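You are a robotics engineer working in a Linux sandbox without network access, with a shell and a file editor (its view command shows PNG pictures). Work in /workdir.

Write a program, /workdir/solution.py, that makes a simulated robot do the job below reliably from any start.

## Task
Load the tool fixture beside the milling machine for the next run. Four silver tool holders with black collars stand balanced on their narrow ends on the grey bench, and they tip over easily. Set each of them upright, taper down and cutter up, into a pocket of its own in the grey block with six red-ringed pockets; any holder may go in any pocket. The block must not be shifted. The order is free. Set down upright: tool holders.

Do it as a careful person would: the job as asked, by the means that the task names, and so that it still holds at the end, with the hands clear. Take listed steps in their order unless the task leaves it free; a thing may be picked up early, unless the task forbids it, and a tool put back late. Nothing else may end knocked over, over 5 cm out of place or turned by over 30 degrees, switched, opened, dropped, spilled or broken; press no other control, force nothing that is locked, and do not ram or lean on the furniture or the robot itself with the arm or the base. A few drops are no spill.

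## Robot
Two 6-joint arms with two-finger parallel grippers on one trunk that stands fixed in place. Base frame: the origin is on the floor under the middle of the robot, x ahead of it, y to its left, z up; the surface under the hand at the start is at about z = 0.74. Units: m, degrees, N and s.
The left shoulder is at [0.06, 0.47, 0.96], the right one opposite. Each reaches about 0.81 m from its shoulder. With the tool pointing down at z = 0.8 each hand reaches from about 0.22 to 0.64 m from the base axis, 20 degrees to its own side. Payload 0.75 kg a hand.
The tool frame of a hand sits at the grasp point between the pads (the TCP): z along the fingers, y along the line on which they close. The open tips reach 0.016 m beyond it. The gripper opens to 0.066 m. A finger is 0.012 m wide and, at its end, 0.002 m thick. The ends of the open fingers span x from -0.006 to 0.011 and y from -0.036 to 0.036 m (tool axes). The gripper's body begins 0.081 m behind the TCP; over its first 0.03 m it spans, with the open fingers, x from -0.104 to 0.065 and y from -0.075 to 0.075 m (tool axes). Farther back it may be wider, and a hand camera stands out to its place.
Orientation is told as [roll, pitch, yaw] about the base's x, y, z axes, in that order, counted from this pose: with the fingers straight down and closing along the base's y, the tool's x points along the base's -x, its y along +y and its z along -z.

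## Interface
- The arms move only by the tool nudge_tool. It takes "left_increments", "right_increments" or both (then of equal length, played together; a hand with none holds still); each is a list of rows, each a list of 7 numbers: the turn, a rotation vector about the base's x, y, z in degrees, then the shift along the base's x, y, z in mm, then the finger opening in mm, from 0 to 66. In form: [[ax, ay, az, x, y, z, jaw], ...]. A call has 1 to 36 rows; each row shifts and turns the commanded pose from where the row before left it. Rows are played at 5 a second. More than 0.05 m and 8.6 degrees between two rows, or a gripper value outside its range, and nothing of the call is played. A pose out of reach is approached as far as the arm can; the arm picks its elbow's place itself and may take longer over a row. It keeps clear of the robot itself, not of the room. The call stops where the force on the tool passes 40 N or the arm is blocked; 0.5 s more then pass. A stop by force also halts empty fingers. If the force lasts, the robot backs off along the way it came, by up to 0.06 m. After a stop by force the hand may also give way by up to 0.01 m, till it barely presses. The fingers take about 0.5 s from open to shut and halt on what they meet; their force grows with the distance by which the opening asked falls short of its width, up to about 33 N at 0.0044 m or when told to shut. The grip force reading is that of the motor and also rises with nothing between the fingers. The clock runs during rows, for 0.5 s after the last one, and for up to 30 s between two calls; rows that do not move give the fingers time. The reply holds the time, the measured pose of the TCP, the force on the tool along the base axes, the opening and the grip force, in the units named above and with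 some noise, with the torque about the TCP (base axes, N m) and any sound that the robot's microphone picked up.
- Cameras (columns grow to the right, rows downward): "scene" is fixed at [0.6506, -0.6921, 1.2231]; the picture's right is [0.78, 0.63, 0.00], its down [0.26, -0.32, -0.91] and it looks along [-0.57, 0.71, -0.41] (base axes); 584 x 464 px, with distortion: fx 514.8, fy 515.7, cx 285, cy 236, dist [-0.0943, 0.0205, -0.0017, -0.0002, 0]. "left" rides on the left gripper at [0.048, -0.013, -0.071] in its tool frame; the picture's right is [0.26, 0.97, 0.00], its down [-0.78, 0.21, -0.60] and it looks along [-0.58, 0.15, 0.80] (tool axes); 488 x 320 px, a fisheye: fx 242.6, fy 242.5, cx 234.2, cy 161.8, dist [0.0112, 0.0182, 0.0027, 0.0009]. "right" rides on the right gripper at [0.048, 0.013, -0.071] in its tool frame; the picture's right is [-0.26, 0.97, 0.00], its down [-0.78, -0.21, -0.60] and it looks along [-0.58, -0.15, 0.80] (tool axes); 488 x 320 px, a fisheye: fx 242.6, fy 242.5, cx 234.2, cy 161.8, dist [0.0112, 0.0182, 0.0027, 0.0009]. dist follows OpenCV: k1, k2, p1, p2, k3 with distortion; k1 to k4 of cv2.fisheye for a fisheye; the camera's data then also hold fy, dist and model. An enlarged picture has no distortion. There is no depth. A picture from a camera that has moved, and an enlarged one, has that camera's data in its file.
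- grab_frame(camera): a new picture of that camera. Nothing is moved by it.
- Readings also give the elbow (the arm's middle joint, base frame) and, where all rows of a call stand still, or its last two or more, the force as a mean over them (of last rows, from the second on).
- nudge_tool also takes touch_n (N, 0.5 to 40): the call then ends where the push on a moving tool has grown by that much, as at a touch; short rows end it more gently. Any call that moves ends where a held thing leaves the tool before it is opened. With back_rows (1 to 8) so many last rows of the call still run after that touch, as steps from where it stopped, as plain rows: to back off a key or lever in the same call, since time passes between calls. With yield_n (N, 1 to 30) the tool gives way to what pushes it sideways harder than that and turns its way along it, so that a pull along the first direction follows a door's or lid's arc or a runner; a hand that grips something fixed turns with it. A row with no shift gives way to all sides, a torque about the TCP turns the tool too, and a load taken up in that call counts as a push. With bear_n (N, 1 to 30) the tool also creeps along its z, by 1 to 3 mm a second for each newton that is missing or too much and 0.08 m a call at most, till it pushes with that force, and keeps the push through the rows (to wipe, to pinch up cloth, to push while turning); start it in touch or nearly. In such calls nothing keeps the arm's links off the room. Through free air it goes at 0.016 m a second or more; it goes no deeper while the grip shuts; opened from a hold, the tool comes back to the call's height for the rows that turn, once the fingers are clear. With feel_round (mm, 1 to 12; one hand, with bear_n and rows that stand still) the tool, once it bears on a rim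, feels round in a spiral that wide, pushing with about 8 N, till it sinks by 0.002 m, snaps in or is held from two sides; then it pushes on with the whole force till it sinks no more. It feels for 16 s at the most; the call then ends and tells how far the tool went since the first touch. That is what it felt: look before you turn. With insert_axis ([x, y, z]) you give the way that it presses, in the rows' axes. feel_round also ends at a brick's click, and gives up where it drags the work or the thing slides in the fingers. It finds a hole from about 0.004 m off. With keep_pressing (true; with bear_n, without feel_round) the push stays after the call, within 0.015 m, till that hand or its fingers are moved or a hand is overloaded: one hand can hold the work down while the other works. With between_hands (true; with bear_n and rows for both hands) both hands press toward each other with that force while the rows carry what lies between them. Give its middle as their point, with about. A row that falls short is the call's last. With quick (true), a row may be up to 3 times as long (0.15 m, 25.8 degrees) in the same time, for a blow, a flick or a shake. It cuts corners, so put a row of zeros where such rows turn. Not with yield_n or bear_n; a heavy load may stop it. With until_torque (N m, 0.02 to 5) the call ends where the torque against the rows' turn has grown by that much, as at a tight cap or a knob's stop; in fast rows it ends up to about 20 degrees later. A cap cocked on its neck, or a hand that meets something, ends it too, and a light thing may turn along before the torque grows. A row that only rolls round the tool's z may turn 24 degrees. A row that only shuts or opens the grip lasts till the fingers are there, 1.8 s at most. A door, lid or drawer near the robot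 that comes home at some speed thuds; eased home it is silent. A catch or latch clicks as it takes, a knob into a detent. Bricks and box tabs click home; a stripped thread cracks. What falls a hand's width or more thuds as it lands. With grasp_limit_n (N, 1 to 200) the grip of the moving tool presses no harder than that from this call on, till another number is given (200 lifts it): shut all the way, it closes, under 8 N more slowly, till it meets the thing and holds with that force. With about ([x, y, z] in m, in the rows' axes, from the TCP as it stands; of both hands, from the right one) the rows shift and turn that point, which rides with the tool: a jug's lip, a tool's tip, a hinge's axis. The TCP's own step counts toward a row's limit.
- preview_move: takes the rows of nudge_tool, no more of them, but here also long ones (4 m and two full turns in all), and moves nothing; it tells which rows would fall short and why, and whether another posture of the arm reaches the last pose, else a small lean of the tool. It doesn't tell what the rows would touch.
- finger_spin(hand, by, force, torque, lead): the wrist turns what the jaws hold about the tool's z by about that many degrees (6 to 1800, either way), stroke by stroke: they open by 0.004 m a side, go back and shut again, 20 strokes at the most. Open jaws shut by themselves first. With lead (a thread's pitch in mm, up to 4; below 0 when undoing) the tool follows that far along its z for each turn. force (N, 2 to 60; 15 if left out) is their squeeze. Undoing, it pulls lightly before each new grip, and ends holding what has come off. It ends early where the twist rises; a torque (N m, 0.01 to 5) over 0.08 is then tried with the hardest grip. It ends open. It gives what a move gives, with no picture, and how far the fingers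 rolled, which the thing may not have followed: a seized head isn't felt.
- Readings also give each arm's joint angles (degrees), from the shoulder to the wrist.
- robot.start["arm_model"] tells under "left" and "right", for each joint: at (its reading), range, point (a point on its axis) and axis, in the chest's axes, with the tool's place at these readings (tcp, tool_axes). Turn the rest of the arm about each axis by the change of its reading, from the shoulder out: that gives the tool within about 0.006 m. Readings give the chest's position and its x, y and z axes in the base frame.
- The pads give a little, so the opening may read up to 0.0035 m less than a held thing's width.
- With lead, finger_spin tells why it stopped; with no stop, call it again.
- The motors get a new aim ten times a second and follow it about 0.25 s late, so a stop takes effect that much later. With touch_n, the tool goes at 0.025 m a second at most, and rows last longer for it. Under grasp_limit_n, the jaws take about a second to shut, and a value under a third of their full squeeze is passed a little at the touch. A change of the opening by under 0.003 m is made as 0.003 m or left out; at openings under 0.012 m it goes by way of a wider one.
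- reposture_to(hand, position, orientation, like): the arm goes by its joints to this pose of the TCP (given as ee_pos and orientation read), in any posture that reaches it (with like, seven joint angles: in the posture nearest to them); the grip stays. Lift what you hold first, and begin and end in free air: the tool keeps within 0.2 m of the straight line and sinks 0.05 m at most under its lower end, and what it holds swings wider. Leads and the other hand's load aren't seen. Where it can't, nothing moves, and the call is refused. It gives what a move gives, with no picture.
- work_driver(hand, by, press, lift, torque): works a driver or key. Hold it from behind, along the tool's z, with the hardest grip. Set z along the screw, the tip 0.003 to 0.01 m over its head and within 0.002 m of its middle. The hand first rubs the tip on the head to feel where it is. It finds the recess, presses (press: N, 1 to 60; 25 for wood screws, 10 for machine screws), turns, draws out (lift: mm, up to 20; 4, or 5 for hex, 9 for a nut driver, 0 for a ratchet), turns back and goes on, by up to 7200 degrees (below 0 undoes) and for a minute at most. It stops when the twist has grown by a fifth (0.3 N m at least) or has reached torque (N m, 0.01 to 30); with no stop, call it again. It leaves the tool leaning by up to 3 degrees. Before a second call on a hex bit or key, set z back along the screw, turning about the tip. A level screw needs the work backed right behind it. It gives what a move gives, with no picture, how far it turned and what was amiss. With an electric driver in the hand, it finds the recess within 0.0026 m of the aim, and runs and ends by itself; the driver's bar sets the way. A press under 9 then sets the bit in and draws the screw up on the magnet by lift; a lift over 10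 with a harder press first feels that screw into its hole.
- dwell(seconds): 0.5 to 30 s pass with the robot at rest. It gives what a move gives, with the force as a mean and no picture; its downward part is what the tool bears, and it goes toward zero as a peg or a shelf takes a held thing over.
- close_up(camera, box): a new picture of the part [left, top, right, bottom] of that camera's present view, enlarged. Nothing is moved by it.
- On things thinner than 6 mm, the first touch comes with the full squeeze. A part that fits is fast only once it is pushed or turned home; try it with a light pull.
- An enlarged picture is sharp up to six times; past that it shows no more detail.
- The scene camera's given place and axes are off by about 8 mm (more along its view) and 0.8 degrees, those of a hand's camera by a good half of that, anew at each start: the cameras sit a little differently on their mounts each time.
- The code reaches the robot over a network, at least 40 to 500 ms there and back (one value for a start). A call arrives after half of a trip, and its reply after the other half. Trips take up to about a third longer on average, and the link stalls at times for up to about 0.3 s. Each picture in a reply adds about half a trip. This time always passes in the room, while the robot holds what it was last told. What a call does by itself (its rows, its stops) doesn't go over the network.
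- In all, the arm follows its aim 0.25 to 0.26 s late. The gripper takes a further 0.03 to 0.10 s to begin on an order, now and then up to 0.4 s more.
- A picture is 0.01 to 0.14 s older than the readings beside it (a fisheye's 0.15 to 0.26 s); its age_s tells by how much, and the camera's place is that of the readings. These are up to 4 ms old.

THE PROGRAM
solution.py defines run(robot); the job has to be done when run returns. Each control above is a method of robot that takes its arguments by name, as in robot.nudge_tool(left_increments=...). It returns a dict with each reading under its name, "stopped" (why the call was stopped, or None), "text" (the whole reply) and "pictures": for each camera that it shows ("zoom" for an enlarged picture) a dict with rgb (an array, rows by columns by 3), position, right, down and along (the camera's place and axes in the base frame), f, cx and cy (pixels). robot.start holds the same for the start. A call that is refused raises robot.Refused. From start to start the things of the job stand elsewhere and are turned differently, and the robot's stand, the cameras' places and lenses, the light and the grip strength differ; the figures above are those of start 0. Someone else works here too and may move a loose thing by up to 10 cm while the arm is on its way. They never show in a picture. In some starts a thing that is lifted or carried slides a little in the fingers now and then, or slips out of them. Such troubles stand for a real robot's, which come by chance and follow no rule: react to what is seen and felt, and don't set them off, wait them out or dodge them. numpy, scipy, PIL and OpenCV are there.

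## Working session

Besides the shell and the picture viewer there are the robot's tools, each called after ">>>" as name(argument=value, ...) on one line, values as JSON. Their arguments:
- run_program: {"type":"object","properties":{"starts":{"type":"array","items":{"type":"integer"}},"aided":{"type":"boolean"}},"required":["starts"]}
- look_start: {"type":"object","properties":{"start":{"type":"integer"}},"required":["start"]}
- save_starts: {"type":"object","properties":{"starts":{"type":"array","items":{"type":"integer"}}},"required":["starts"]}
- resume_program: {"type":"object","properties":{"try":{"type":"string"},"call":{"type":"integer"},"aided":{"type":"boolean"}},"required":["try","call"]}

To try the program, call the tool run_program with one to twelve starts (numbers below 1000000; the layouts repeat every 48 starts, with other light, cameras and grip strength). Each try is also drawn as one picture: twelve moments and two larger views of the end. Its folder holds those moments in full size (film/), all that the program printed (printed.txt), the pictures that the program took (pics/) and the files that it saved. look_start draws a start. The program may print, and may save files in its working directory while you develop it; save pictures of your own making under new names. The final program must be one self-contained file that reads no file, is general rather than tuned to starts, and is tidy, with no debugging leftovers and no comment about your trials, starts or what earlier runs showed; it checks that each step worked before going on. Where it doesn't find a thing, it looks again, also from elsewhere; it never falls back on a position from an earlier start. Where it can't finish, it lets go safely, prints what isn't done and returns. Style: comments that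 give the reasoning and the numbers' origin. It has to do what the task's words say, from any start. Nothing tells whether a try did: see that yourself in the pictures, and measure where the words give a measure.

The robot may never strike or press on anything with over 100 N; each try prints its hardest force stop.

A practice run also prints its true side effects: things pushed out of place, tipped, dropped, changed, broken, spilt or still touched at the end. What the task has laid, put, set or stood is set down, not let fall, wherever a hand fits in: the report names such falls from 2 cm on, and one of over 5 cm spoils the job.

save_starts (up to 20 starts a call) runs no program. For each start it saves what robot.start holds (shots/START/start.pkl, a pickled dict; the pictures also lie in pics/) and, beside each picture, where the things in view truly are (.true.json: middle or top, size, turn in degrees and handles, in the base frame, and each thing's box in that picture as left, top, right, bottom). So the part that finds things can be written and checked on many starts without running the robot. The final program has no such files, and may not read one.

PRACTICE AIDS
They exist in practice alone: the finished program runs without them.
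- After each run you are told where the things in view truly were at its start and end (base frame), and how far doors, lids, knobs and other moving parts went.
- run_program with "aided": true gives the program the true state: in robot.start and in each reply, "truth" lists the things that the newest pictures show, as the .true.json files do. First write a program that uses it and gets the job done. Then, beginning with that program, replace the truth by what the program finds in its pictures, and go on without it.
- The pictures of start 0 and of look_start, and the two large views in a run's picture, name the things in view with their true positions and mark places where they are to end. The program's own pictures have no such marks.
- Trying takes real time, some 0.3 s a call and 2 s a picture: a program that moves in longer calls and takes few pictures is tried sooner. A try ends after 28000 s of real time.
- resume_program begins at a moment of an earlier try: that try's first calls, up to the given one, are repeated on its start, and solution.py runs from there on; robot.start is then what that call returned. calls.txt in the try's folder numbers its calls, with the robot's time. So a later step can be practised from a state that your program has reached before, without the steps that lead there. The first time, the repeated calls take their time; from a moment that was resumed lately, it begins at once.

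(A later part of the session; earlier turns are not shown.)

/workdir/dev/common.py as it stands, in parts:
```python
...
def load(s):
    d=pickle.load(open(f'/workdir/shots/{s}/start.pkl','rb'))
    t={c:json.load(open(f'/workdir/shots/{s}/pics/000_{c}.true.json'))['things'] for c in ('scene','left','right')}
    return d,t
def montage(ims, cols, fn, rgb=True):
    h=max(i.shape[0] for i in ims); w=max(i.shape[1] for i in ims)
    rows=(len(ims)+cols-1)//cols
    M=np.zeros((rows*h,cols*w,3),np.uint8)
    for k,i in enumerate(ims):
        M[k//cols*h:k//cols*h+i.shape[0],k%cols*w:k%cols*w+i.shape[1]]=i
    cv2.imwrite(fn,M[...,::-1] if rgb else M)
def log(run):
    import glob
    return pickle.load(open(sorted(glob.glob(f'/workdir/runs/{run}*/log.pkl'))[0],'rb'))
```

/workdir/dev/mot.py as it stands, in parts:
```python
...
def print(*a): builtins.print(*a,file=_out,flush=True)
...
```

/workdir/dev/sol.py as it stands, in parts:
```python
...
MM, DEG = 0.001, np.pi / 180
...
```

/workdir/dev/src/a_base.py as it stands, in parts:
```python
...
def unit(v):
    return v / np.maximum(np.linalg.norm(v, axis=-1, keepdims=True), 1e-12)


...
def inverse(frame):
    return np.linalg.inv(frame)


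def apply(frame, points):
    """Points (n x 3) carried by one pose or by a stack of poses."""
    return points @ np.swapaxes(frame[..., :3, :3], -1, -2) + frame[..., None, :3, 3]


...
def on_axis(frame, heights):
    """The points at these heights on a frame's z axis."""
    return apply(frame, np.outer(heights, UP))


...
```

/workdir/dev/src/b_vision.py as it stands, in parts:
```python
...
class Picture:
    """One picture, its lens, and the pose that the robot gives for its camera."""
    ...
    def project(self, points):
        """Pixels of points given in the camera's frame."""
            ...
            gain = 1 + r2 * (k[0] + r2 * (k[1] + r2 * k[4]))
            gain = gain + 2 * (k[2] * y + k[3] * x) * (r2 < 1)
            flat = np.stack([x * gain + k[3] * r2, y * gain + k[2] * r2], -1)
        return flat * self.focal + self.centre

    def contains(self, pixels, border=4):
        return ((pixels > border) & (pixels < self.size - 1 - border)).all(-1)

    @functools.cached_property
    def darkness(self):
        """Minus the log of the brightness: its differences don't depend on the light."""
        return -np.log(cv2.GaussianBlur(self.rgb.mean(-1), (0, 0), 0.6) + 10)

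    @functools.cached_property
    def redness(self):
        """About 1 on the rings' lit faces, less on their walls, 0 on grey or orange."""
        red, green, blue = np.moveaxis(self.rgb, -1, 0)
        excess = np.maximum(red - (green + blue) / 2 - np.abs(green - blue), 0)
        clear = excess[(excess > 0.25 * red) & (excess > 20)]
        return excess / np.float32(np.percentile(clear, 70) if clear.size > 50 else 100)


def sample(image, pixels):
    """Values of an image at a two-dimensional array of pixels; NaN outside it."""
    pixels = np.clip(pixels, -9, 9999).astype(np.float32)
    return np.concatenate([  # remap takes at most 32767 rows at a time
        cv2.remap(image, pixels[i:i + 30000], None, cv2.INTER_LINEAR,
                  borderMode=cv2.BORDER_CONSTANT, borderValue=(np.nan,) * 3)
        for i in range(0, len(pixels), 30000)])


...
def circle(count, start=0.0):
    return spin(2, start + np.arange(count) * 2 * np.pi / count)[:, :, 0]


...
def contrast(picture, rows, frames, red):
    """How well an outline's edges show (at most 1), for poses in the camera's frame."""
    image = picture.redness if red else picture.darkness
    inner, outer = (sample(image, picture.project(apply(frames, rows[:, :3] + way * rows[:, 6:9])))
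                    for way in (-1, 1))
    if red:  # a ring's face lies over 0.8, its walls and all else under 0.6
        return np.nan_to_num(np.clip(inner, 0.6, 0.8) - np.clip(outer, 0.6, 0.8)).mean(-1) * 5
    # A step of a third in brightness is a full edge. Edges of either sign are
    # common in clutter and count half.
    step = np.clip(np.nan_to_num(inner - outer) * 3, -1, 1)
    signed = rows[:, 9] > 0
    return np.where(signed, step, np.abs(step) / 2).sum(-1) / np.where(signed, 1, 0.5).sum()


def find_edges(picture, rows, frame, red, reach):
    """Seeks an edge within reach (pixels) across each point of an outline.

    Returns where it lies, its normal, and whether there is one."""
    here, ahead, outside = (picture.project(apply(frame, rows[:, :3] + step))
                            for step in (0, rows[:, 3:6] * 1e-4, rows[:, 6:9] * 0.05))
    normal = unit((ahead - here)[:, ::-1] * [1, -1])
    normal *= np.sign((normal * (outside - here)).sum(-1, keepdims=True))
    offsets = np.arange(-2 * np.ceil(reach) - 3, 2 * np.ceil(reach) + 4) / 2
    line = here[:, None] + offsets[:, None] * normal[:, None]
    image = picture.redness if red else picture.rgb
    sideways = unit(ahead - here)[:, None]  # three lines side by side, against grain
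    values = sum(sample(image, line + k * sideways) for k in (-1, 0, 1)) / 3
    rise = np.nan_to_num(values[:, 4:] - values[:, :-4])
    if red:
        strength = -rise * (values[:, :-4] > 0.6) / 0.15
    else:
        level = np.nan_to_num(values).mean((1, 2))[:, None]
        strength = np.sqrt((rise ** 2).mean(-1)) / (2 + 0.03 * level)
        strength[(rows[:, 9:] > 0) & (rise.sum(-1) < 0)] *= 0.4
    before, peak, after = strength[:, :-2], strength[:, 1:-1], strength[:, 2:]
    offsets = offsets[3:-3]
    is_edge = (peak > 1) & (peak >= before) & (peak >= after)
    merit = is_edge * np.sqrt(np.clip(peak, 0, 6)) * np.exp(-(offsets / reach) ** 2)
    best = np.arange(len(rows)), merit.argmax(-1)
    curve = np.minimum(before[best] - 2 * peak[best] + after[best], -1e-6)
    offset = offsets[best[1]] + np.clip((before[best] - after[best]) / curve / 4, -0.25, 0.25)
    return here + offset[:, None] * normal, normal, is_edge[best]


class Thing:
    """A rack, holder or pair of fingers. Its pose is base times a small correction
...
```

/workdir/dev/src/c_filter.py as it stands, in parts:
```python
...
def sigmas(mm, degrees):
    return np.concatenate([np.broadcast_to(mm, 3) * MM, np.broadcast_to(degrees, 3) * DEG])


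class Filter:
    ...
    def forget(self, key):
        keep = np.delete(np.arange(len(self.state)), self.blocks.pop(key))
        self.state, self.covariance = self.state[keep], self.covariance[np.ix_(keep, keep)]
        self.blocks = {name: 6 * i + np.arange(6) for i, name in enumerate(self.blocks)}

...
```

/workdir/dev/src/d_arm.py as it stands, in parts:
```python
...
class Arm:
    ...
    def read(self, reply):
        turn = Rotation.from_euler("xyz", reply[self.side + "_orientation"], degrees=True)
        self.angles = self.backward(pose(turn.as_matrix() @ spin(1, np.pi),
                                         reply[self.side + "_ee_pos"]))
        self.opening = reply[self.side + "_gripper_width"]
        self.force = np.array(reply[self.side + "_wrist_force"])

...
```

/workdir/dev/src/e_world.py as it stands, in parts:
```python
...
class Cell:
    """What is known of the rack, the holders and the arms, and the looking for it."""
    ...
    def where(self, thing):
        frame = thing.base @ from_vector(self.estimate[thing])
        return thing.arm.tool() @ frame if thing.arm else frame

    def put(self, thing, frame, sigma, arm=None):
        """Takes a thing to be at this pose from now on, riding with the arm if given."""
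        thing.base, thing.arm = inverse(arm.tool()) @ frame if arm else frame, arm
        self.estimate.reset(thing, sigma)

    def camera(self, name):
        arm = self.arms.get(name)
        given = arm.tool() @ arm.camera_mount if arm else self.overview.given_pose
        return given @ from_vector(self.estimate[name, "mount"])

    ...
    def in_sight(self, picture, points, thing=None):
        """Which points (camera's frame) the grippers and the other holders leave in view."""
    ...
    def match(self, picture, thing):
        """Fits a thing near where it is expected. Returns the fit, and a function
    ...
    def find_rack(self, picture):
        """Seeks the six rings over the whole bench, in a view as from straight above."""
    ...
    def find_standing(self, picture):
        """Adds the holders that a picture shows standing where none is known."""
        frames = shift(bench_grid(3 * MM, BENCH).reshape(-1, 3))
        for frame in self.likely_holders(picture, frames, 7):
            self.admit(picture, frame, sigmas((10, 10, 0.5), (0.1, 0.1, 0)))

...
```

```bash
cd /workdir/dev; cat src/e_world.py; cat common.py rec.py mk.sh v1.py v2.py
```

```text
# ---------------------------------------------------------------- the cell

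class Cell:
    """What is known of the rack, the holders and the arms, and the looking for it."""

    def __init__(self, robot):
        self.robot, self.estimate = robot, Filter()
        self.estimate.reset(("scene", "mount"), sigmas((5, 5, 9), 0.7))
        self.arms = {side: Arm(robot, side, self.estimate) for side in ("left", "right")}
        self.overview = Picture("scene", robot.start["pictures"]["scene"])
        self.rack, self.holders = None, []

    def where(self, thing):
        frame = thing.base @ from_vector(self.estimate[thing])
        return thing.arm.tool() @ frame if thing.arm else frame

    def put(self, thing, frame, sigma, arm=None):
        """Takes a thing to be at this pose from now on, riding with the arm if given."""
        thing.base, thing.arm = inverse(arm.tool()) @ frame if arm else frame, arm
        self.estimate.reset(thing, sigma)

    def camera(self, name):
        arm = self.arms.get(name)
        given = arm.tool() @ arm.camera_mount if arm else self.overview.given_pose
        return given @ from_vector(self.estimate[name, "mount"])

    def take(self, name):
        """A new picture. A hand camera's pose also tells where its arm has crept to."""
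        picture = Picture(name, self.robot.grab_frame(camera=name)["pictures"][name])
        if name in self.arms:
            arm = self.arms[name]
            arm.angles = arm.backward(picture.given_pose @ inverse(arm.camera_mount))
        return picture

    def enlarge(self, points):
        """The scene camera's enlarged picture round these points, if it has them in view."""
        view = self.overview
        pixels = view.project(apply(inverse(self.camera("scene")), points))
        low = np.maximum(pixels.min(0) - 14, 0)
        high = np.minimum(pixels.max(0) + 14, view.size - 1)
        if (high - low).min() < 20:
            return None
        reply = self.robot.close_up(camera="scene", box=[int(v) for v in (*low, *high)])
        return Picture("scene", reply["pictures"]["zoom"])

    def in_sight(self, picture, points, thing=None):
        """Which points (camera's frame) the grippers and the other holders leave in view."""
        camera = self.camera(picture.camera)
        seen = picture.contains(picture.project(points)) & (points[:, 2] > 0)
        for arm in self.arms.values():
            if thing is arm.fingers:
                return seen
        for arm in self.arms.values():
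            to_tool = inverse(arm.tool()) @ camera
            for solid in gripper_solids(round(arm.opening / MM))[4 * (picture.camera == arm.side):]:
                seen &= ~solid.hides(to_tool[:3, 3], apply(to_tool, points))
        rays, ranges = unit(points), np.linalg.norm(points, axis=-1, keepdims=True)
        for other in self.holders:
            if other is not thing:
                balls = on_axis(inverse(camera) @ self.where(other), BALLS[:, 0])
                along = rays @ balls.T
                aside = (balls ** 2).sum(-1) - along ** 2
                seen &= ~((aside < BALLS[:, 1] ** 2) & (along > 0) & (along < ranges)).any(-1)
        return seen

    def match(self, picture, thing):
        """Fits a thing near where it is expected. Returns the fit, and a function
        that hands it to the filter."""
        keys = [thing, (picture.camera, "mount")]
        for arm in {thing.arm, self.arms.get(picture.camera)} - {None}:
            keys += [(arm.side, "joints"), (arm.side, "sag")]

        def predict():
            return inverse(self.camera(picture.camera)) @ self.where(thing)

        def visible(frame):
            rows = thing.outline(inverse(frame)[:3, 3])
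            return rows[self.in_sight(picture, apply(frame, rows[:, :3]), thing)]

        expected = predict()
        _, slopes = self.estimate.linearise(predict, keys, expected)
        # What the model leaves out (play in the joints, errors of the shapes): 0.5 mm
        # and 0.2 degrees, and 0.5 % of the range since blur changes apparent sizes.
        sight = np.append(inverse(expected)[:3, 3], np.zeros(3)) * 0.005
        noise = np.diag(sigmas(0.5, 0.2) ** 2) + np.outer(sight, sight)
        spread = slopes @ self.estimate.covariance @ slopes.T + noise
        fit = Fit(picture, thing, expected, spread, visible)
        return fit, functools.partial(self.estimate.update, predict, keys, fit, noise)

    def see(self, picture, thing):
        """Updates a thing from a picture. True if it is there, False if it isn't, and
        None if too little of its place is in view to tell."""
        if picture is None:
            return None
        fit, accept = self.match(picture, thing)
        if fit.count < (50 if thing.red else 30):
            return None
        if fit.share < 0.55 or fit.contrast < 0.4:
            return False
        accept()
        return True

    def find_rack(self, picture):
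        """Seeks the six rings over the whole bench, in a view as from straight above."""
        to_camera = inverse(self.camera(picture.camera))
        cell = 3 * MM
        radius = np.hypot(*np.mgrid[-12:13, -12:13]) * cell
        ring, hole = (radius > RING_INNER) & (radius < RING_OUTER), radius < RING_INNER
        pattern = (ring / ring.sum() - hole / hole.sum()).astype(np.float32)
        grid = bench_grid(cell, BENCH + RACK_HEIGHT)
        red = sample(picture.redness, picture.project(apply(to_camera, grid)))
        rings = cv2.filter2D(np.clip(np.nan_to_num(red), 0.6, 0.8) * 5, -1, pattern)
        rings = cv2.dilate(rings, np.ones((3, 3)))  # the view's scale is a little off
        options = []
        for turn in spin(2, np.arange(0, 180, 3) * DEG):
            steps = np.round(POCKETS @ turn.T / cell).astype(int)
            total = sum(np.roll(rings, -step[:2], (0, 1)) for step in steps)
            options.append((total.max(), pose(turn, grid.reshape(-1, 3)[total.argmax()])))
        merit, frame = max(options, key=lambda option: option[0])
        rack = Thing(rack_outline)
        self.put(rack, frame, sigmas((15, 15, 0.5), (0.1, 0.1, 4)))
        fit, accept = self.match(picture, rack)
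        # Two thirds of the rings would also fit a rack that stands one row further on.
        if fit.share * fit.count > 0.7 * len(rack_outline(UP)):
            accept()
            if self.rack:
                self.estimate.forget(self.rack)
            self.rack = rack
            return True
        self.estimate.forget(rack)
        return False

    def likely_holders(self, picture, frames, most):
        """The poses, among many, at which a picture looks most like a holder."""
        to_camera = inverse(self.camera(picture.camera))
        # Turn each about its axis to face the camera; then all that are seen
        # from the same angle to their axis share one outline.
        views = to_camera @ frames
        nuts = on_axis(views, [NUT_MIDDLE])[:, 0]
        eyes = -np.einsum("nji,nj->ni", views[:, :3, :3], nuts)
        views = views @ pose(spin(2, np.arctan2(eyes[:, 1], eyes[:, 0])))
        # A quick sieve: the nut is dark all across, and darker than the flange.
        probes = np.array([(12, -9, 119), (12, 9, 119), (16, 0, 119),
                           (8, -18, 84), (8, 18, 84), (22, 0, 80)]) * MM
        dark = sample(picture.darkness, picture.project(apply(views, probes)))
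        chosen = np.flatnonzero(dark[:, :3].min(1) - np.median(dark[:, 3:], axis=1) > 0.2)
        chosen = chosen[self.in_sight(picture, nuts[chosen])]
        slant = np.round(np.arccos(unit(eyes[chosen])[:, 2]) / (6 * DEG))
        merit = np.zeros(len(frames))
        for value in np.unique(slant):
            group = chosen[slant == value]
            away = np.median(np.linalg.norm(eyes[group], axis=1))
            rows = holder_outline(spin(1, value * 6 * DEG)[:, 2] * away + UP * NUT_MIDDLE)
            merit[group] = contrast(picture, rows, views[group], False)
        best = []
        while len(best) < most and merit.max() > 0.35:
            best.append(frames[merit.argmax()])
            apart = np.linalg.norm(np.cross(nuts, unit(nuts[merit.argmax()])), axis=1)
            merit[apart < 20 * MM] = 0
        return best

    def find_standing(self, picture):
        """Adds the holders that a picture shows standing where none is known."""
        frames = shift(bench_grid(3 * MM, BENCH).reshape(-1, 3))
        for frame in self.likely_holders(picture, frames, 7):
            self.admit(picture, frame, sigmas((10, 10, 0.5), (0.1, 0.1, 0)))

    def admit(self, picture, frame, sigma):
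        """Adds a holder at about this pose, if there is room and the picture bears it out."""
        middle = on_axis(frame, [80 * MM])
        if any(np.linalg.norm(on_axis(self.where(other), [80 * MM]) - middle) < 35 * MM
               for other in self.holders):
            return
        holder = Thing(holder_outline)
        self.put(holder, frame, sigma)
        fit, accept = self.match(picture, holder)
        if fit.count > 45 and fit.share > 0.6 and fit.contrast > 0.5:
            accept()
            self.holders.append(holder)
        else:
            self.estimate.forget(holder)


def bench_grid(cell, height):
    xs, ys = (np.arange(low, high, cell) for low, high in WORK_AREA)
    return np.stack(np.broadcast_arrays(xs[:, None], ys, height), -1)

import pickle, json, numpy as np, cv2
def load(s):
    d=pickle.load(open(f'/workdir/shots/{s}/start.pkl','rb'))
    t={c:json.load(open(f'/workdir/shots/{s}/pics/000_{c}.true.json'))['things'] for c in ('scene','left','right')}
    return d,t
def montage(ims, cols, fn, rgb=True):
    h=max(i.shape[0] for i in ims); w=max(i.shape[1] for i in ims)
    rows=(len(ims)+cols-1)//cols
    M=np.zeros((rows*h,cols*w,3),np.uint8)
    for k,i in enumerate(ims):
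        M[k//cols*h:k//cols*h+i.shape[0],k%cols*w:k%cols*w+i.shape[1]]=i
    cv2.imwrite(fn,M[...,::-1] if rgb else M)
def log(run):
    import glob
    return pickle.load(open(sorted(glob.glob(f'/workdir/runs/{run}*/log.pkl'))[0],'rb'))

# ---- development recorder ----
import pickle as _pk
class _Rec:
    def __init__(s, robot):
        s._r = robot; s.start = robot.start; s.Refused = robot.Refused; s.log = [('start', {}, robot.start)]
    def __getattr__(s, n):
        f = getattr(s._r, n)
        def g(**k):
            r = f(**k); s.log.append((n, k, r)); return r
        return g
_run0 = run
def run(robot):
    r = _Rec(robot)
    try:
        _run0(r)
    finally:
        _pk.dump(r.log, open('log.pkl', 'wb'))
#!/bin/sh
# mk.sh [dev|final]
cd /workdir/dev; cat src/*.py > sol.py
if [ "$1" = final ]; then cp sol.py ../solution.py; elif [ "$1" = dev ]; then cat sol.py $2 hooks.py rec.py > ../solution.py; fi
from common import *; from sol import *; import sol, time, sys
class R: pass
fits=[]; m0=Cell.match
def match(s,p,t):
    f,a=m0(s,p,t); fits.append((f,(s.camera(p.camera)@f.frame))); return f,a
Cell.match=match
good=[];bad=[]
for s in range(int(sys.argv[1]),int(sys.argv[2])):
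    d,t=load(s); r=R(); r.start=d; t0=time.time(); c=Cell(r)
    H=np.array([x['centre'][:2] for x in t['scene'] if x['name']=='tool holder']); rk=[x for x in t['scene'] if 'rack' in x['name']][0]
    P={n:Picture(n,p) for n,p in d['pictures'].items()}; line=f'{s}'
    ff=lambda:'%d/%.2f/%.2f'%(fits[-1][0].count,fits[-1][0].share,fits[-1][0].contrast)
    for h in c.arms: line+=f" F{c.see(P[h],c.arms[h].fingers)!s:.1}"
    line+=f" rack {c.find_rack(P['scene'])!s:.1} "+ff()
    if not c.rack: print(line); continue
    for h in c.arms: line+=f" {h[0]}{c.see(P[h],c.rack)!s:.1} "+ff()
    for n in ('scene','left','right'):
        for x in c.holders: c.see(P[n],x)
        k=len(fits); c.find_standing(P[n]); line+=f' {len(c.holders)}'
        for f,W in fits[k:]:
            e=np.linalg.norm(H-W[:2,3],axis=1).min(); (good if e<0.035 else bad).append((s,n,f.count,round(f.share,2),round(float(f.contrast),2),round(e,3)))
    print(line,'err',int(np.linalg.norm(c.where(c.rack)[:2,3]-rk['centre'][:2])*1000),[int(np.linalg.norm(H-c.where(x)[:2,3],axis=1).min()*1000) for x in c.holders],round(time.time()-t0,1))
print('worst good',[tuple(map(str,g)) for g in sorted(good,key=lambda g:g[3]+g[4])[:8]].__repr__().replace("'",""))
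print('best bad',[tuple(map(str,g)) for g in sorted(bad,key=lambda g:-g[3]-g[4])[:8]].__repr__().replace("'",""))
from common import *; from sol import *
ims=[]
for s,n in ((1,'scene'),(3,'scene'),(13,'scene'),(15,'scene'),(32,'scene'),(11,'right')):
    d,t=load(s); p=Picture(n,d['pictures'][n]); b=np.maximum([x for x in t[n] if 'rack' in x['name']][0]['box'],0)
    red,green,blue=np.moveaxis(p.rgb,-1,0)
    gate=np.clip((red-np.maximum(green,blue))/(0.3*red+3),0,1)
    br=p.rgb.mean(-1); f=br*gate; f/=np.percentile(br[b[1]:b[3],b[0]:b[2]][gate[b[1]:b[3],b[0]:b[2]]==1],70)
    for im in (p.rgb.astype(np.uint8),)+tuple(cv2.applyColorMap(np.clip(x*200,0,255).astype(np.uint8),cv2.COLORMAP_JET)[...,::-1] for x in (p.redness,f)):
        ims.append(cv2.resize(im[b[1]:b[3],b[0]:b[2]],(280,200)))
montage(ims,6,'a.png')
```

```bash
cd /workdir/dev; export OMP_NUM_THREADS=1 OPENBLAS_NUM_THREADS=1; cat > v3.py <<'E'
from common import *; from sol import *
ims=[]
for s in range(36):
    d,t=load(s); n='scene'; p=Picture(n,d['pictures'][n]); b=np.maximum([x for x in t[n] if 'rack' in x['name']][0]['box'],0)
    im=cv2.resize(p.rgb.astype(np.uint8)[b[1]:b[3],b[0]:b[2]],(260,170)); cv2.putText(im,str(s),(3,15),0,0.5,(255,255,0),1); ims.append(im)
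montage(ims,6,'a.png')
E
python v3.py
```

```text
(no output)
```

View /workdir/dev/a.png

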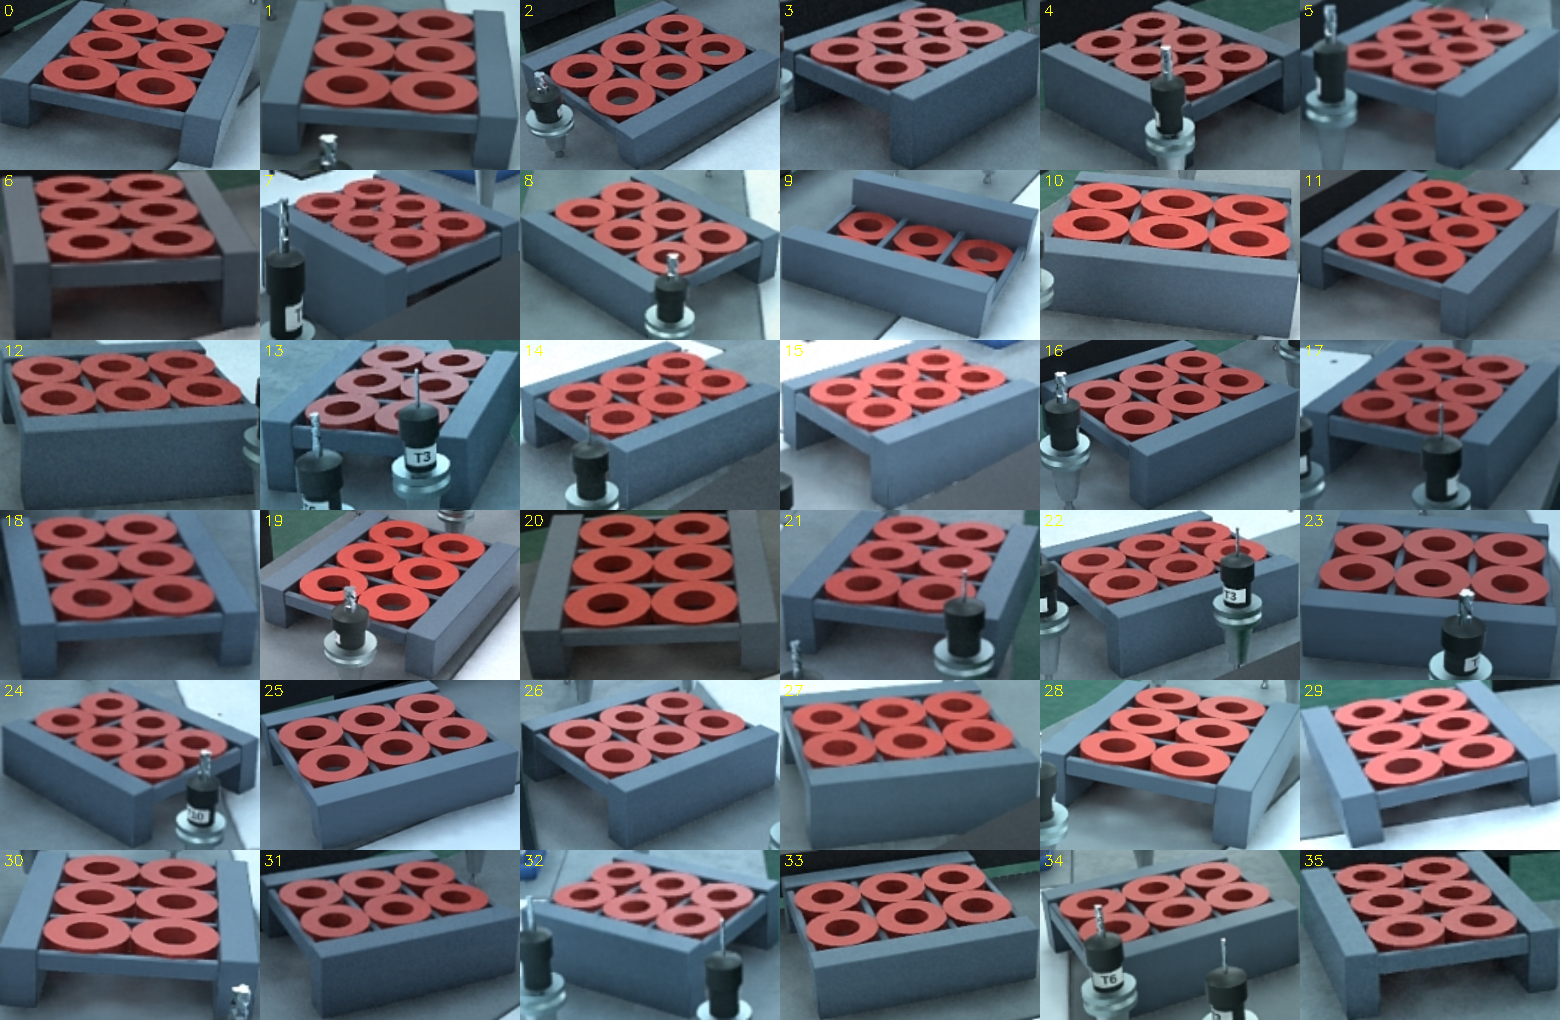

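```bash
cd /workdir/dev; export OMP_NUM_THREADS=1 OPENBLAS_NUM_THREADS=1; cat rk.py; python - <<'E'
import re
p='src/b_vision.py'; s=open(p).read()
a=s.index('    @functools.cached_property\n    def redness'); b=s.index('def sample(')
s=s[:a]+'''    @functools.cached_property
    def redness(self):
        """The log of the brightness of what is red, and lowest on all else: the rings'
        lit faces stand out in it from their own walls as well as from the grey."""
        red, green, blue = np.moveaxis(cv2.GaussianBlur(self.rgb, (0, 0), 0.6), -1, 0)
        excess = red - green - 2 * np.maximum(green - blue, 0)  # orange doesn't count
        return np.log(np.clip((excess - 3) / (0.15 * red + 1) - 0.4, 0, 1) * self.rgb.mean(-1) + 40)


'''+s[b:]
s=s.replace('''    if red:  # a ring's face lies over 0.8, its walls and all else under 0.6
        return np.nan_to_num(np.clip(inner, 0.6, 0.8) - np.clip(outer, 0.6, 0.8)).mean(-1) * 5
''','')
a=s.index("    image = picture.redness if red else picture.rgb\n"); b=s.index("    before, peak, after")
s=s[:a]+'''    sideways = unit(ahead - here)[:, None]  # three lines side by side, against grain
    values = sum(sample(picture.rgb, line + k * sideways) for k in (-1, 0, 1)) / 3
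    rise = np.nan_to_num(values[:, 4:] - values[:, :-4])
    level = np.nan_to_num(values).mean((1, 2))[:, None]
    strength = np.sqrt((rise ** 2).mean(-1)) / (2 + 0.03 * level)
    if red:  # of a face's edge and its wall's edge, only the former begins on the face
        redness = np.nan_to_num(sample(picture.redness, line - normal[:, None]))
        on_face = redness[:, :-4] > np.median(redness[:, 0]) - 0.2
    else:
        strength[(rows[:, 9:] > 0) & (rise.sum(-1) < 0)] *= 0.4
'''+s[b:]
s=s.replace('''    is_edge = (peak > 1) & (peak >= before) & (peak >= after)
''','''    is_edge = (peak > 1) & (peak >= before) & (peak >= after) & (not red or on_face[:, 1:-1])
''')
open(p,'w').write(s)
p='src/e_world.py'; s=open(p).read()
s=s.replace("cv2.filter2D(np.clip(np.nan_to_num(red), 0.6, 0.8) * 5, -1, pattern)","cv2.filter2D(np.fmax(red, picture.redness.min()) - picture.redness.min(), -1, pattern)")
s=s.replace("hole / hole.sum())","0.7 * hole / hole.sum())")
a=s.index("        middle = on_axis(frame, [80 * MM])"); b=s.index("def bench_grid")
s=s[:a]+'''        holder = Thing(holder_outline)
        self.put(holder, frame, sigma)
        fit, accept = self.match(picture, holder)
        middle = on_axis(self.camera(picture.camera) @ fit.frame, [80 * MM])
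        apart = [np.linalg.norm(on_axis(self.where(other), [80 * MM]) - middle)
                 for other in self.holders]
        if (min(apart, default=1) > 42 * MM and fit.count > 45
                and fit.share > 0.6 and fit.contrast > 0.4):
            accept()
            self.holders.append(holder)
        else:
            self.estimate.forget(holder)


'''+s[b:]
open(p,'w').write(s)
E
./mk.sh; (python v1.py 0 18 > o1 2>&1 & python v1.py 18 36 > o2 2>&1; wait); cat o1 o2
```

```text
from geo import *
G=dict(px=0.07,py=0.07,ro=0.0349,ri=0.017)
def pockets(g=G): return np.array([[a*g['px'],b*g['py'],0] for a in(-.5,.5) for b in(-1,0,1)])
def sample(img,uv):
    sh=uv.shape[:-1]; m=uv.astype(np.float32).reshape(sh[0],-1,2)
    return cv2.remap(img,m,None,cv2.INTER_LINEAR,borderMode=cv2.BORDER_CONSTANT,borderValue=(np.nan,)*3).reshape(sh+img.shape[2:])
def redness(p):
    a=p.rgb.astype(np.float32); r=np.clip(a[...,0]-(a[...,1]+a[...,2])/2-np.abs(a[...,1]-a[...,2]),0,None)
    m=(r>0.25*a[...,0])&(r>20)
    top=np.percentile(r[m],70) if m.sum()>50 else 100
    return r/top
def coarse(p,Tc,c0=(0.37,-0.15),half=0.3,g=G):
    st=0.003; n=int(half/st); ax=np.arange(-n,n+1)*st
    P=np.stack(np.broadcast_arrays(c0[0]+ax[None,:],c0[1]+ax[:,None],0.81),-1)
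    top=np.nan_to_num(np.clip((sample(redness(p),p.wpx(P,Tc))-0.7)*5,-1,1))
    k=np.arange(-14,15)*st; rr=np.hypot(*np.meshgrid(k,k))
    ring=(rr>g['ri'])&(rr<g['ro']); hole=rr<g['ri']
    K=ring/ring.sum()-hole/hole.sum()
    S=cv2.filter2D(top,-1,K.astype(np.float32))/2
    best=(-1,)
    for yaw in np.radians(np.arange(0,180,3)):
        acc=0
        for q in pockets(g)@rot([0,0,yaw]).T: acc=acc+np.roll(S,(-round(q[1]/st),-round(q[0]/st)),(0,1))
        i=np.unravel_index(acc.argmax(),acc.shape)
        if acc[i]>best[0]: best=(acc[i],pose(rot([0,0,yaw]),P[i]))
    return best
A=np.linspace(0,2*np.pi,40,endpoint=False); U=np.stack([np.cos(A),np.sin(A),0*A],-1)
def ring_pts(g):
    c=pockets(g)[:,None]
    P=np.concatenate([(c+U*g['ro']).reshape(-1,3),(c+U*g['ri']).reshape(-1,3)]); N=np.concatenate([np.tile(U,(6,1)),-np.tile(U,(6,1))])
    return P,N
def edges(p,img,T,P,N,rng):
    u=p.px(apply(T,P)); t=p.px(apply(T,P+np.cross([0,0,1],N)*1e-4))-u; o=p.px(apply(T,P+N*1e-4))-u
    n=unit(np.stack([t[:,1],-t[:,0]],-1)); n*=np.sign((n*o).sum(-1))[:,None]
    s=np.arange(-rng-1,rng+1.01,0.5); pr=sample(img,u[:,None]+s[None,:,None]*n[:,None])
    gr=pr[:,:-4]-pr[:,4:]; s=s[2:-2]; ok=np.isfinite(gr).all(1); gr=np.nan_to_num(gr)*(np.nan_to_num(pr[:,:-4])>0.6)
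    i=np.clip((gr*np.exp(-0.5*(s/rng)**2)).argmax(1),1,len(s)-2); j=np.arange(len(u))
    a,b,c=gr[j,i-1],gr[j,i],gr[j,i+1]; d=s[i]+0.5*np.clip(0.5*(a-c)/np.minimum(a-2*b+c,-1e-6),-1,1)
    ok&=b>0.15
    return u+d[:,None]*n,n,ok
def refine(p,T,g=G,free=False,rngs=(6,4,3,2,2)):
    img=redness(p); g=dict(g)
    for rng in rngs:
        P,N=ring_pts(g); e,n,ok=edges(p,img,T,P,N,rng)
        def mk(x):
            gg=dict(g)
            if free: gg['px']+=x[6]; gg['ro']+=x[7]; gg['ri']+=x[8]
            return T@pose(rot(x[3:6]),x[:3]),gg
        def f(x):
            T2,gg=mk(x); return ((p.px(apply(T2,ring_pts(gg)[0][ok]))-e[ok])*n[ok]).sum(-1)
        r=least_squares(f,np.zeros(9 if free else 6),loss='cauchy',f_scale=rng/5,x_scale=0.01)
        T,g=mk(r.x)
    return T,g,(np.abs(r.fun)<1).sum(),np.median(np.abs(r.fun))
0 FT FT rack T 232/0.97/1.00 lT 127/1.00/0.99 rT 232/0.99/1.00 4 4 4 err 3 [5, 4, 2, 3] 2.0
1 FT FT rack T 232/0.97/1.00 lT 86/1.00/0.95 rT 215/0.98/1.00 4 4 4 err 6 [6, 8, 7, 7] 1.6
2 FT FT rack T 232/1.00/1.00 lN 0/0.00/0.00 rT 197/0.98/1.00 4 4 4 err 9 [9, 10, 10, 11] 1.5
3 FT FT rack T 232/0.98/1.00 lT 73/0.99/1.00 rN 0/0.00/0.00 4 4 4 err 8 [8, 7, 6, 10] 1.4
4 FT FT rack T 232/0.93/0.84 lT 151/1.00/0.99 rT 215/0.96/1.00 4 4 4 err 3 [5, 5, 3, 7] 2.3
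5 FT FT rack T 232/0.95/0.99 lT 96/0.99/1.00 rT 182/0.98/1.00 4 4 4 err 6 [4, 9, 7, 5] 2.0
6 FT FT rack T 232/0.97/1.00 lT 136/0.99/0.98 rT 158/0.97/0.99 4 4 4 err 4 [3, 6, 5, 4] 2.2
7 FT FT rack T 232/0.98/1.00 lT 94/0.79/0.94 rT 229/0.89/1.00 3 4 4 err 25 [24, 25, 29, 45] 1.9
8 FT FT rack T 232/0.96/0.99 lT 96/1.00/1.00 rT 144/0.87/0.98 4 4 4 err 4 [4, 8, 7, 9] 1.6
9 FT FT rack F 232/0.24/0.39
10 FT FT rack T 232/0.99/1.00 lT 151/0.98/1.00 rT 215/0.95/0.97 4 4 4 err 6 [7, 6, 4, 6] 1.7
11 FT FT rack T 232/0.97/1.00 lN 34/0.94/0.85 rT 224/0.91/1.00 4 4 4 err 4 [4, 2, 4, 5] 1.6
12 FT FT rack T 232/0.98/1.00 lT 52/1.00/1.00 rT 151/0.97/1.00 4 4 4 err 5 [6, 5, 4, 6] 1.5
13 FT FT rack T 232/0.76/0.78 lT 148/0.96/0.99 rT 231/0.99/1.00 4 4 4 err 4 [4, 5, 4, 5] 2.1
14 FT FT rack T 232/0.97/1.00 lT 172/1.00/1.00 rT 214/0.95/1.00 4 4 4 err 1 [2, 2, 1, 2] 2.1
15 FT FT rack T 232/0.98/1.00 lT 54/1.00/1.00 rT 213/0.99/1.00 4 4 4 err 5 [3, 3, 3, 6] 1.7
16 FT FT rack T 232/0.98/1.00 lT 64/1.00/1.00 rT 224/0.96/1.00 4 4 4 err 8 [6, 8, 6, 6] 1.9
17 FT FT rack T 232/0.98/1.00 lT 101/0.99/1.00 rT 213/0.99/1.00 4 4 4 err 1 [2, 0, 2, 1] 2.1
worst good [(3, left, 126, 0.5, 0.64, 0.009), (0, scene, 163, 0.66, 0.54, 0.005), (2, scene, 171, 0.73, 0.48, 0.011), (7, scene, 163, 0.56, 0.65, 0.026), (8, right, 141, 0.55, 0.68, 0.008), (3, left, 88, 0.72, 0.52, 0.008), (8, left, 103, 0.75, 0.5, 0.011), (5, right, 146, 0.58, 0.68, 0.009)]
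best bad [(7, left, 119, 0.82, 0.74, 0.048), (7, left, 145, 0.5, 0.74, 0.046), (4, scene, 119, 0.36, 0.62, 0.096), (7, scene, 167, 0.43, 0.55, 0.321), (11, right, 79, 0.39, 0.51, 0.208), (16, right, 101, 0.31, 0.58, 0.194), (13, right, 125, 0.36, 0.52, 0.223), (17, scene, 167, 0.41, 0.47, 0.38)]
18 FT FT rack T 232/0.97/1.00 lN 0/0.00/0.00 rT 160/0.99/0.99 4 4 4 err 1 [1, 2, 3, 4] 1.5
19 FT FT rack T 232/0.96/0.98 lN 0/0.00/0.00 rT 229/0.95/1.00 4 4 4 err 5 [9, 6, 5, 4] 1.8
20 FT FT rack T 232/0.94/1.00 lT 110/0.95/1.00 rT 208/0.99/0.99 3 4 4 err 1 [2, 0, 2, 2] 1.9
21 FT FT rack T 232/0.97/0.96 lT 192/1.00/1.00 rT 232/1.00/1.00 4 4 4 err 3 [3, 5, 5, 2] 2.0
22 FT FT rack T 232/0.93/0.96 lT 98/1.00/1.00 rT 163/1.00/0.98 4 4 4 err 5 [7, 5, 6, 3] 1.7
23 FT FT rack T 232/1.00/1.00 lT 72/1.00/1.00 rT 223/0.97/1.00 3 4 4 err 0 [0, 2, 2, 2] 1.5
24 FT FT rack T 232/0.96/0.99 lT 61/0.93/1.00 rT 132/0.98/0.95 4 4 4 err 3 [3, 3, 4, 5] 1.4
25 FT FT rack T 232/0.99/1.00 lT 137/0.95/0.97 rT 232/0.97/1.00 3 3 4 err 2 [4, 3, 3, 1] 1.9
26 FT FT rack T 232/0.97/1.00 lT 142/0.96/1.00 rT 82/1.00/1.00 4 4 4 err 1 [2, 3, 0, 1] 1.6
27 FT FT rack T 232/0.99/1.00 lT 109/0.90/1.00 rT 220/0.98/0.99 4 4 4 err 7 [5, 5, 6, 9] 1.6
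28 FT FT rack T 232/0.99/1.00 lT 73/0.99/1.00 rT 189/0.98/1.00 4 4 4 err 5 [8, 7, 3, 7] 1.5
29 FT FT rack T 232/1.00/1.00 lN 0/0.00/0.00 rT 232/0.97/1.00 4 4 4 err 6 [7, 0, 2, 3] 1.7
30 FT FT rack T 232/1.00/1.00 lT 139/0.97/1.00 rT 214/0.99/1.00 4 4 4 err 2 [4, 1, 3, 3] 1.9
31 FT FT rack T 232/0.97/1.00 lT 183/0.99/1.00 rT 230/1.00/1.00 4 4 4 err 8 [7, 9, 4, 7] 2.2
32 FT FT rack T 232/0.97/1.00 lT 89/0.96/0.99 rT 232/0.97/1.00 4 4 4 err 8 [6, 11, 5, 7] 1.5
33 FT FT rack T 232/0.99/1.00 lT 65/0.97/1.00 rT 171/0.87/0.99 2 3 4 err 4 [6, 6, 5, 3] 1.7
34 FT FT rack T 232/0.92/0.92 lT 60/0.98/1.00 rT 224/0.98/0.99 4 4 4 err 0 [3, 6, 2, 4] 1.7
35 FT FT rack T 232/0.96/1.00 lT 120/0.67/1.00 rT 232/0.93/1.00 3 4 4 err 8 [4, 5, 9, 5] 2.0
worst good [(25, scene, 133, 0.21, 0.33, 0.034), (20, scene, 94, 0.29, 0.42, 0.029), (20, scene, 94, 0.32, 0.41, 0.029), (35, left, 74, 0.49, 0.51, 0.007), (26, right, 130, 0.52, 0.61, 0.002), (34, left, 116, 0.49, 0.65, 0.006), (29, scene, 171, 0.75, 0.43, 0.002), (33, scene, 171, 0.8, 0.4, 0.004)]
best bad [(30, scene, 31, 0.42, 0.6, 0.09), (35, scene, 163, 0.42, 0.52, 0.184), (25, right, 125, 0.4, 0.51, 0.154), (30, right, 111, 0.33, 0.56, 0.164), (20, right, 92, 0.38, 0.5, 0.209), (34, right, 120, 0.34, 0.53, 0.173), (33, right, 98, 0.34, 0.52, 0.252), (35, scene, 163, 0.35, 0.51, 0.162)]
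```

```bash
cd /workdir/dev; export OMP_NUM_THREADS=1 OPENBLAS_NUM_THREADS=1; cat > draw.py <<'E'
import numpy as np, cv2
def draw(S,c,p,things,scale=1.0,extra=()):
    im=cv2.resize(p.rgb.astype(np.uint8),None,fx=scale,fy=scale)
    for th in things:
        fr=S.inverse(c.camera(p.camera))@c.where(th); rows=th.outline(S.inverse(fr)[:3,3]); P=S.apply(fr,rows[:,:3]); ok=c.in_sight(p,P,th)
        for u in p.project(P[ok]): cv2.circle(im,tuple(int(round(v)) for v in (u+0.5)*scale-0.5),1,(0,255,0),-1)
    for P in extra:
        u=p.project(S.apply(S.inverse(c.camera(p.camera)),np.array([P])))[0]; cv2.circle(im,tuple(int(v) for v in u*scale),4,(255,255,0),1)
    return im
E
cat > v4.py <<'E'
from common import *; from sol import *; import sol, sys; from draw import draw
class R: pass
np.set_printoptions(precision=2,suppress=True)
s=int(sys.argv[1])
d,t=load(s); r=R(); r.start=d; c=Cell(r)
P={n:Picture(n,p) for n,p in d['pictures'].items()}
H=[x['centre'] for x in t['scene'] if x['name']=='tool holder']
print(t['scene'])
for h in c.arms: c.see(P[h],c.arms[h].fingers)
c.find_rack(P['scene']); print(c.where(c.rack)[:3,3]*1000)
for h in c.arms: c.see(P[h],c.rack); print(c.where(c.rack)[:3,3]*1000)
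for n in ('scene','left','right'):
    for x in c.holders: c.see(P[n],x)
    c.find_standing(P[n]); print(c.where(c.rack)[:3,3]*1000)
print(c.estimate['scene','mount']/sigmas(1,1),[c.estimate[h,'joints']/DEG for h in c.arms])
montage([draw(sol,c,P[n],[c.rack]+c.holders,1.3,H) for n in P],2,'a.png')
E
python v4.py 7
```

```text
[{'name': 'tool holder', 'centre': [0.457, 0.137, 0.821], 'size': [0.046, 0.046, 0.162], 'yaw': -166.0, 'tilt': 0, 'foot_top_z': [0.74, 0.902], 'box': [107, 262, 141, 371]}, {'name': 'tool holder rack', 'centre': [0.387, -0.144, 0.775], 'size': [0.2, 0.22, 0.07], 'yaw': 86.0, 'tilt': 0, 'foot_top_z': [0.74, 0.81], 'box': [210, 276, 385, 358]}, {'name': 'tool holder', 'centre': [0.423, -0.366, 0.821], 'size': [0.046, 0.046, 0.162], 'yaw': -60.0, 'tilt': 0, 'foot_top_z': [0.74, 0.902], 'box': [350, 225, 374, 295]}, {'name': 'tool holder', 'centre': [0.419, 0.065, 0.821], 'size': [0.046, 0.046, 0.162], 'yaw': -3.0, 'tilt': 0, 'foot_top_z': [0.74, 0.902], 'box': [164, 259, 196, 366]}, {'name': 'tool holder', 'centre': [0.237, 0.119, 0.821], 'size': [0.046, 0.046, 0.162], 'yaw': -64.0, 'tilt': 0, 'foot_top_z': [0.74, 0.902], 'box': [208, 289, 247, 376]}]
[ 398.35 -174.25  810.01]
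[ 417.12 -163.16  810.02]
[ 405.68 -163.14  810.06]
[ 405.01 -163.04  810.06]
[ 405.37 -162.81  810.09]
[ 406.71 -160.94  810.1 ]
[-5.62  0.83  6.1  -0.38 -0.54  0.05] [array([-2.41,  0.15,  0.28, -2.68,  2.78, -3.06]), array([-1.94, -0.16,  0.25, -2.42, -0.95, -2.93])]
```

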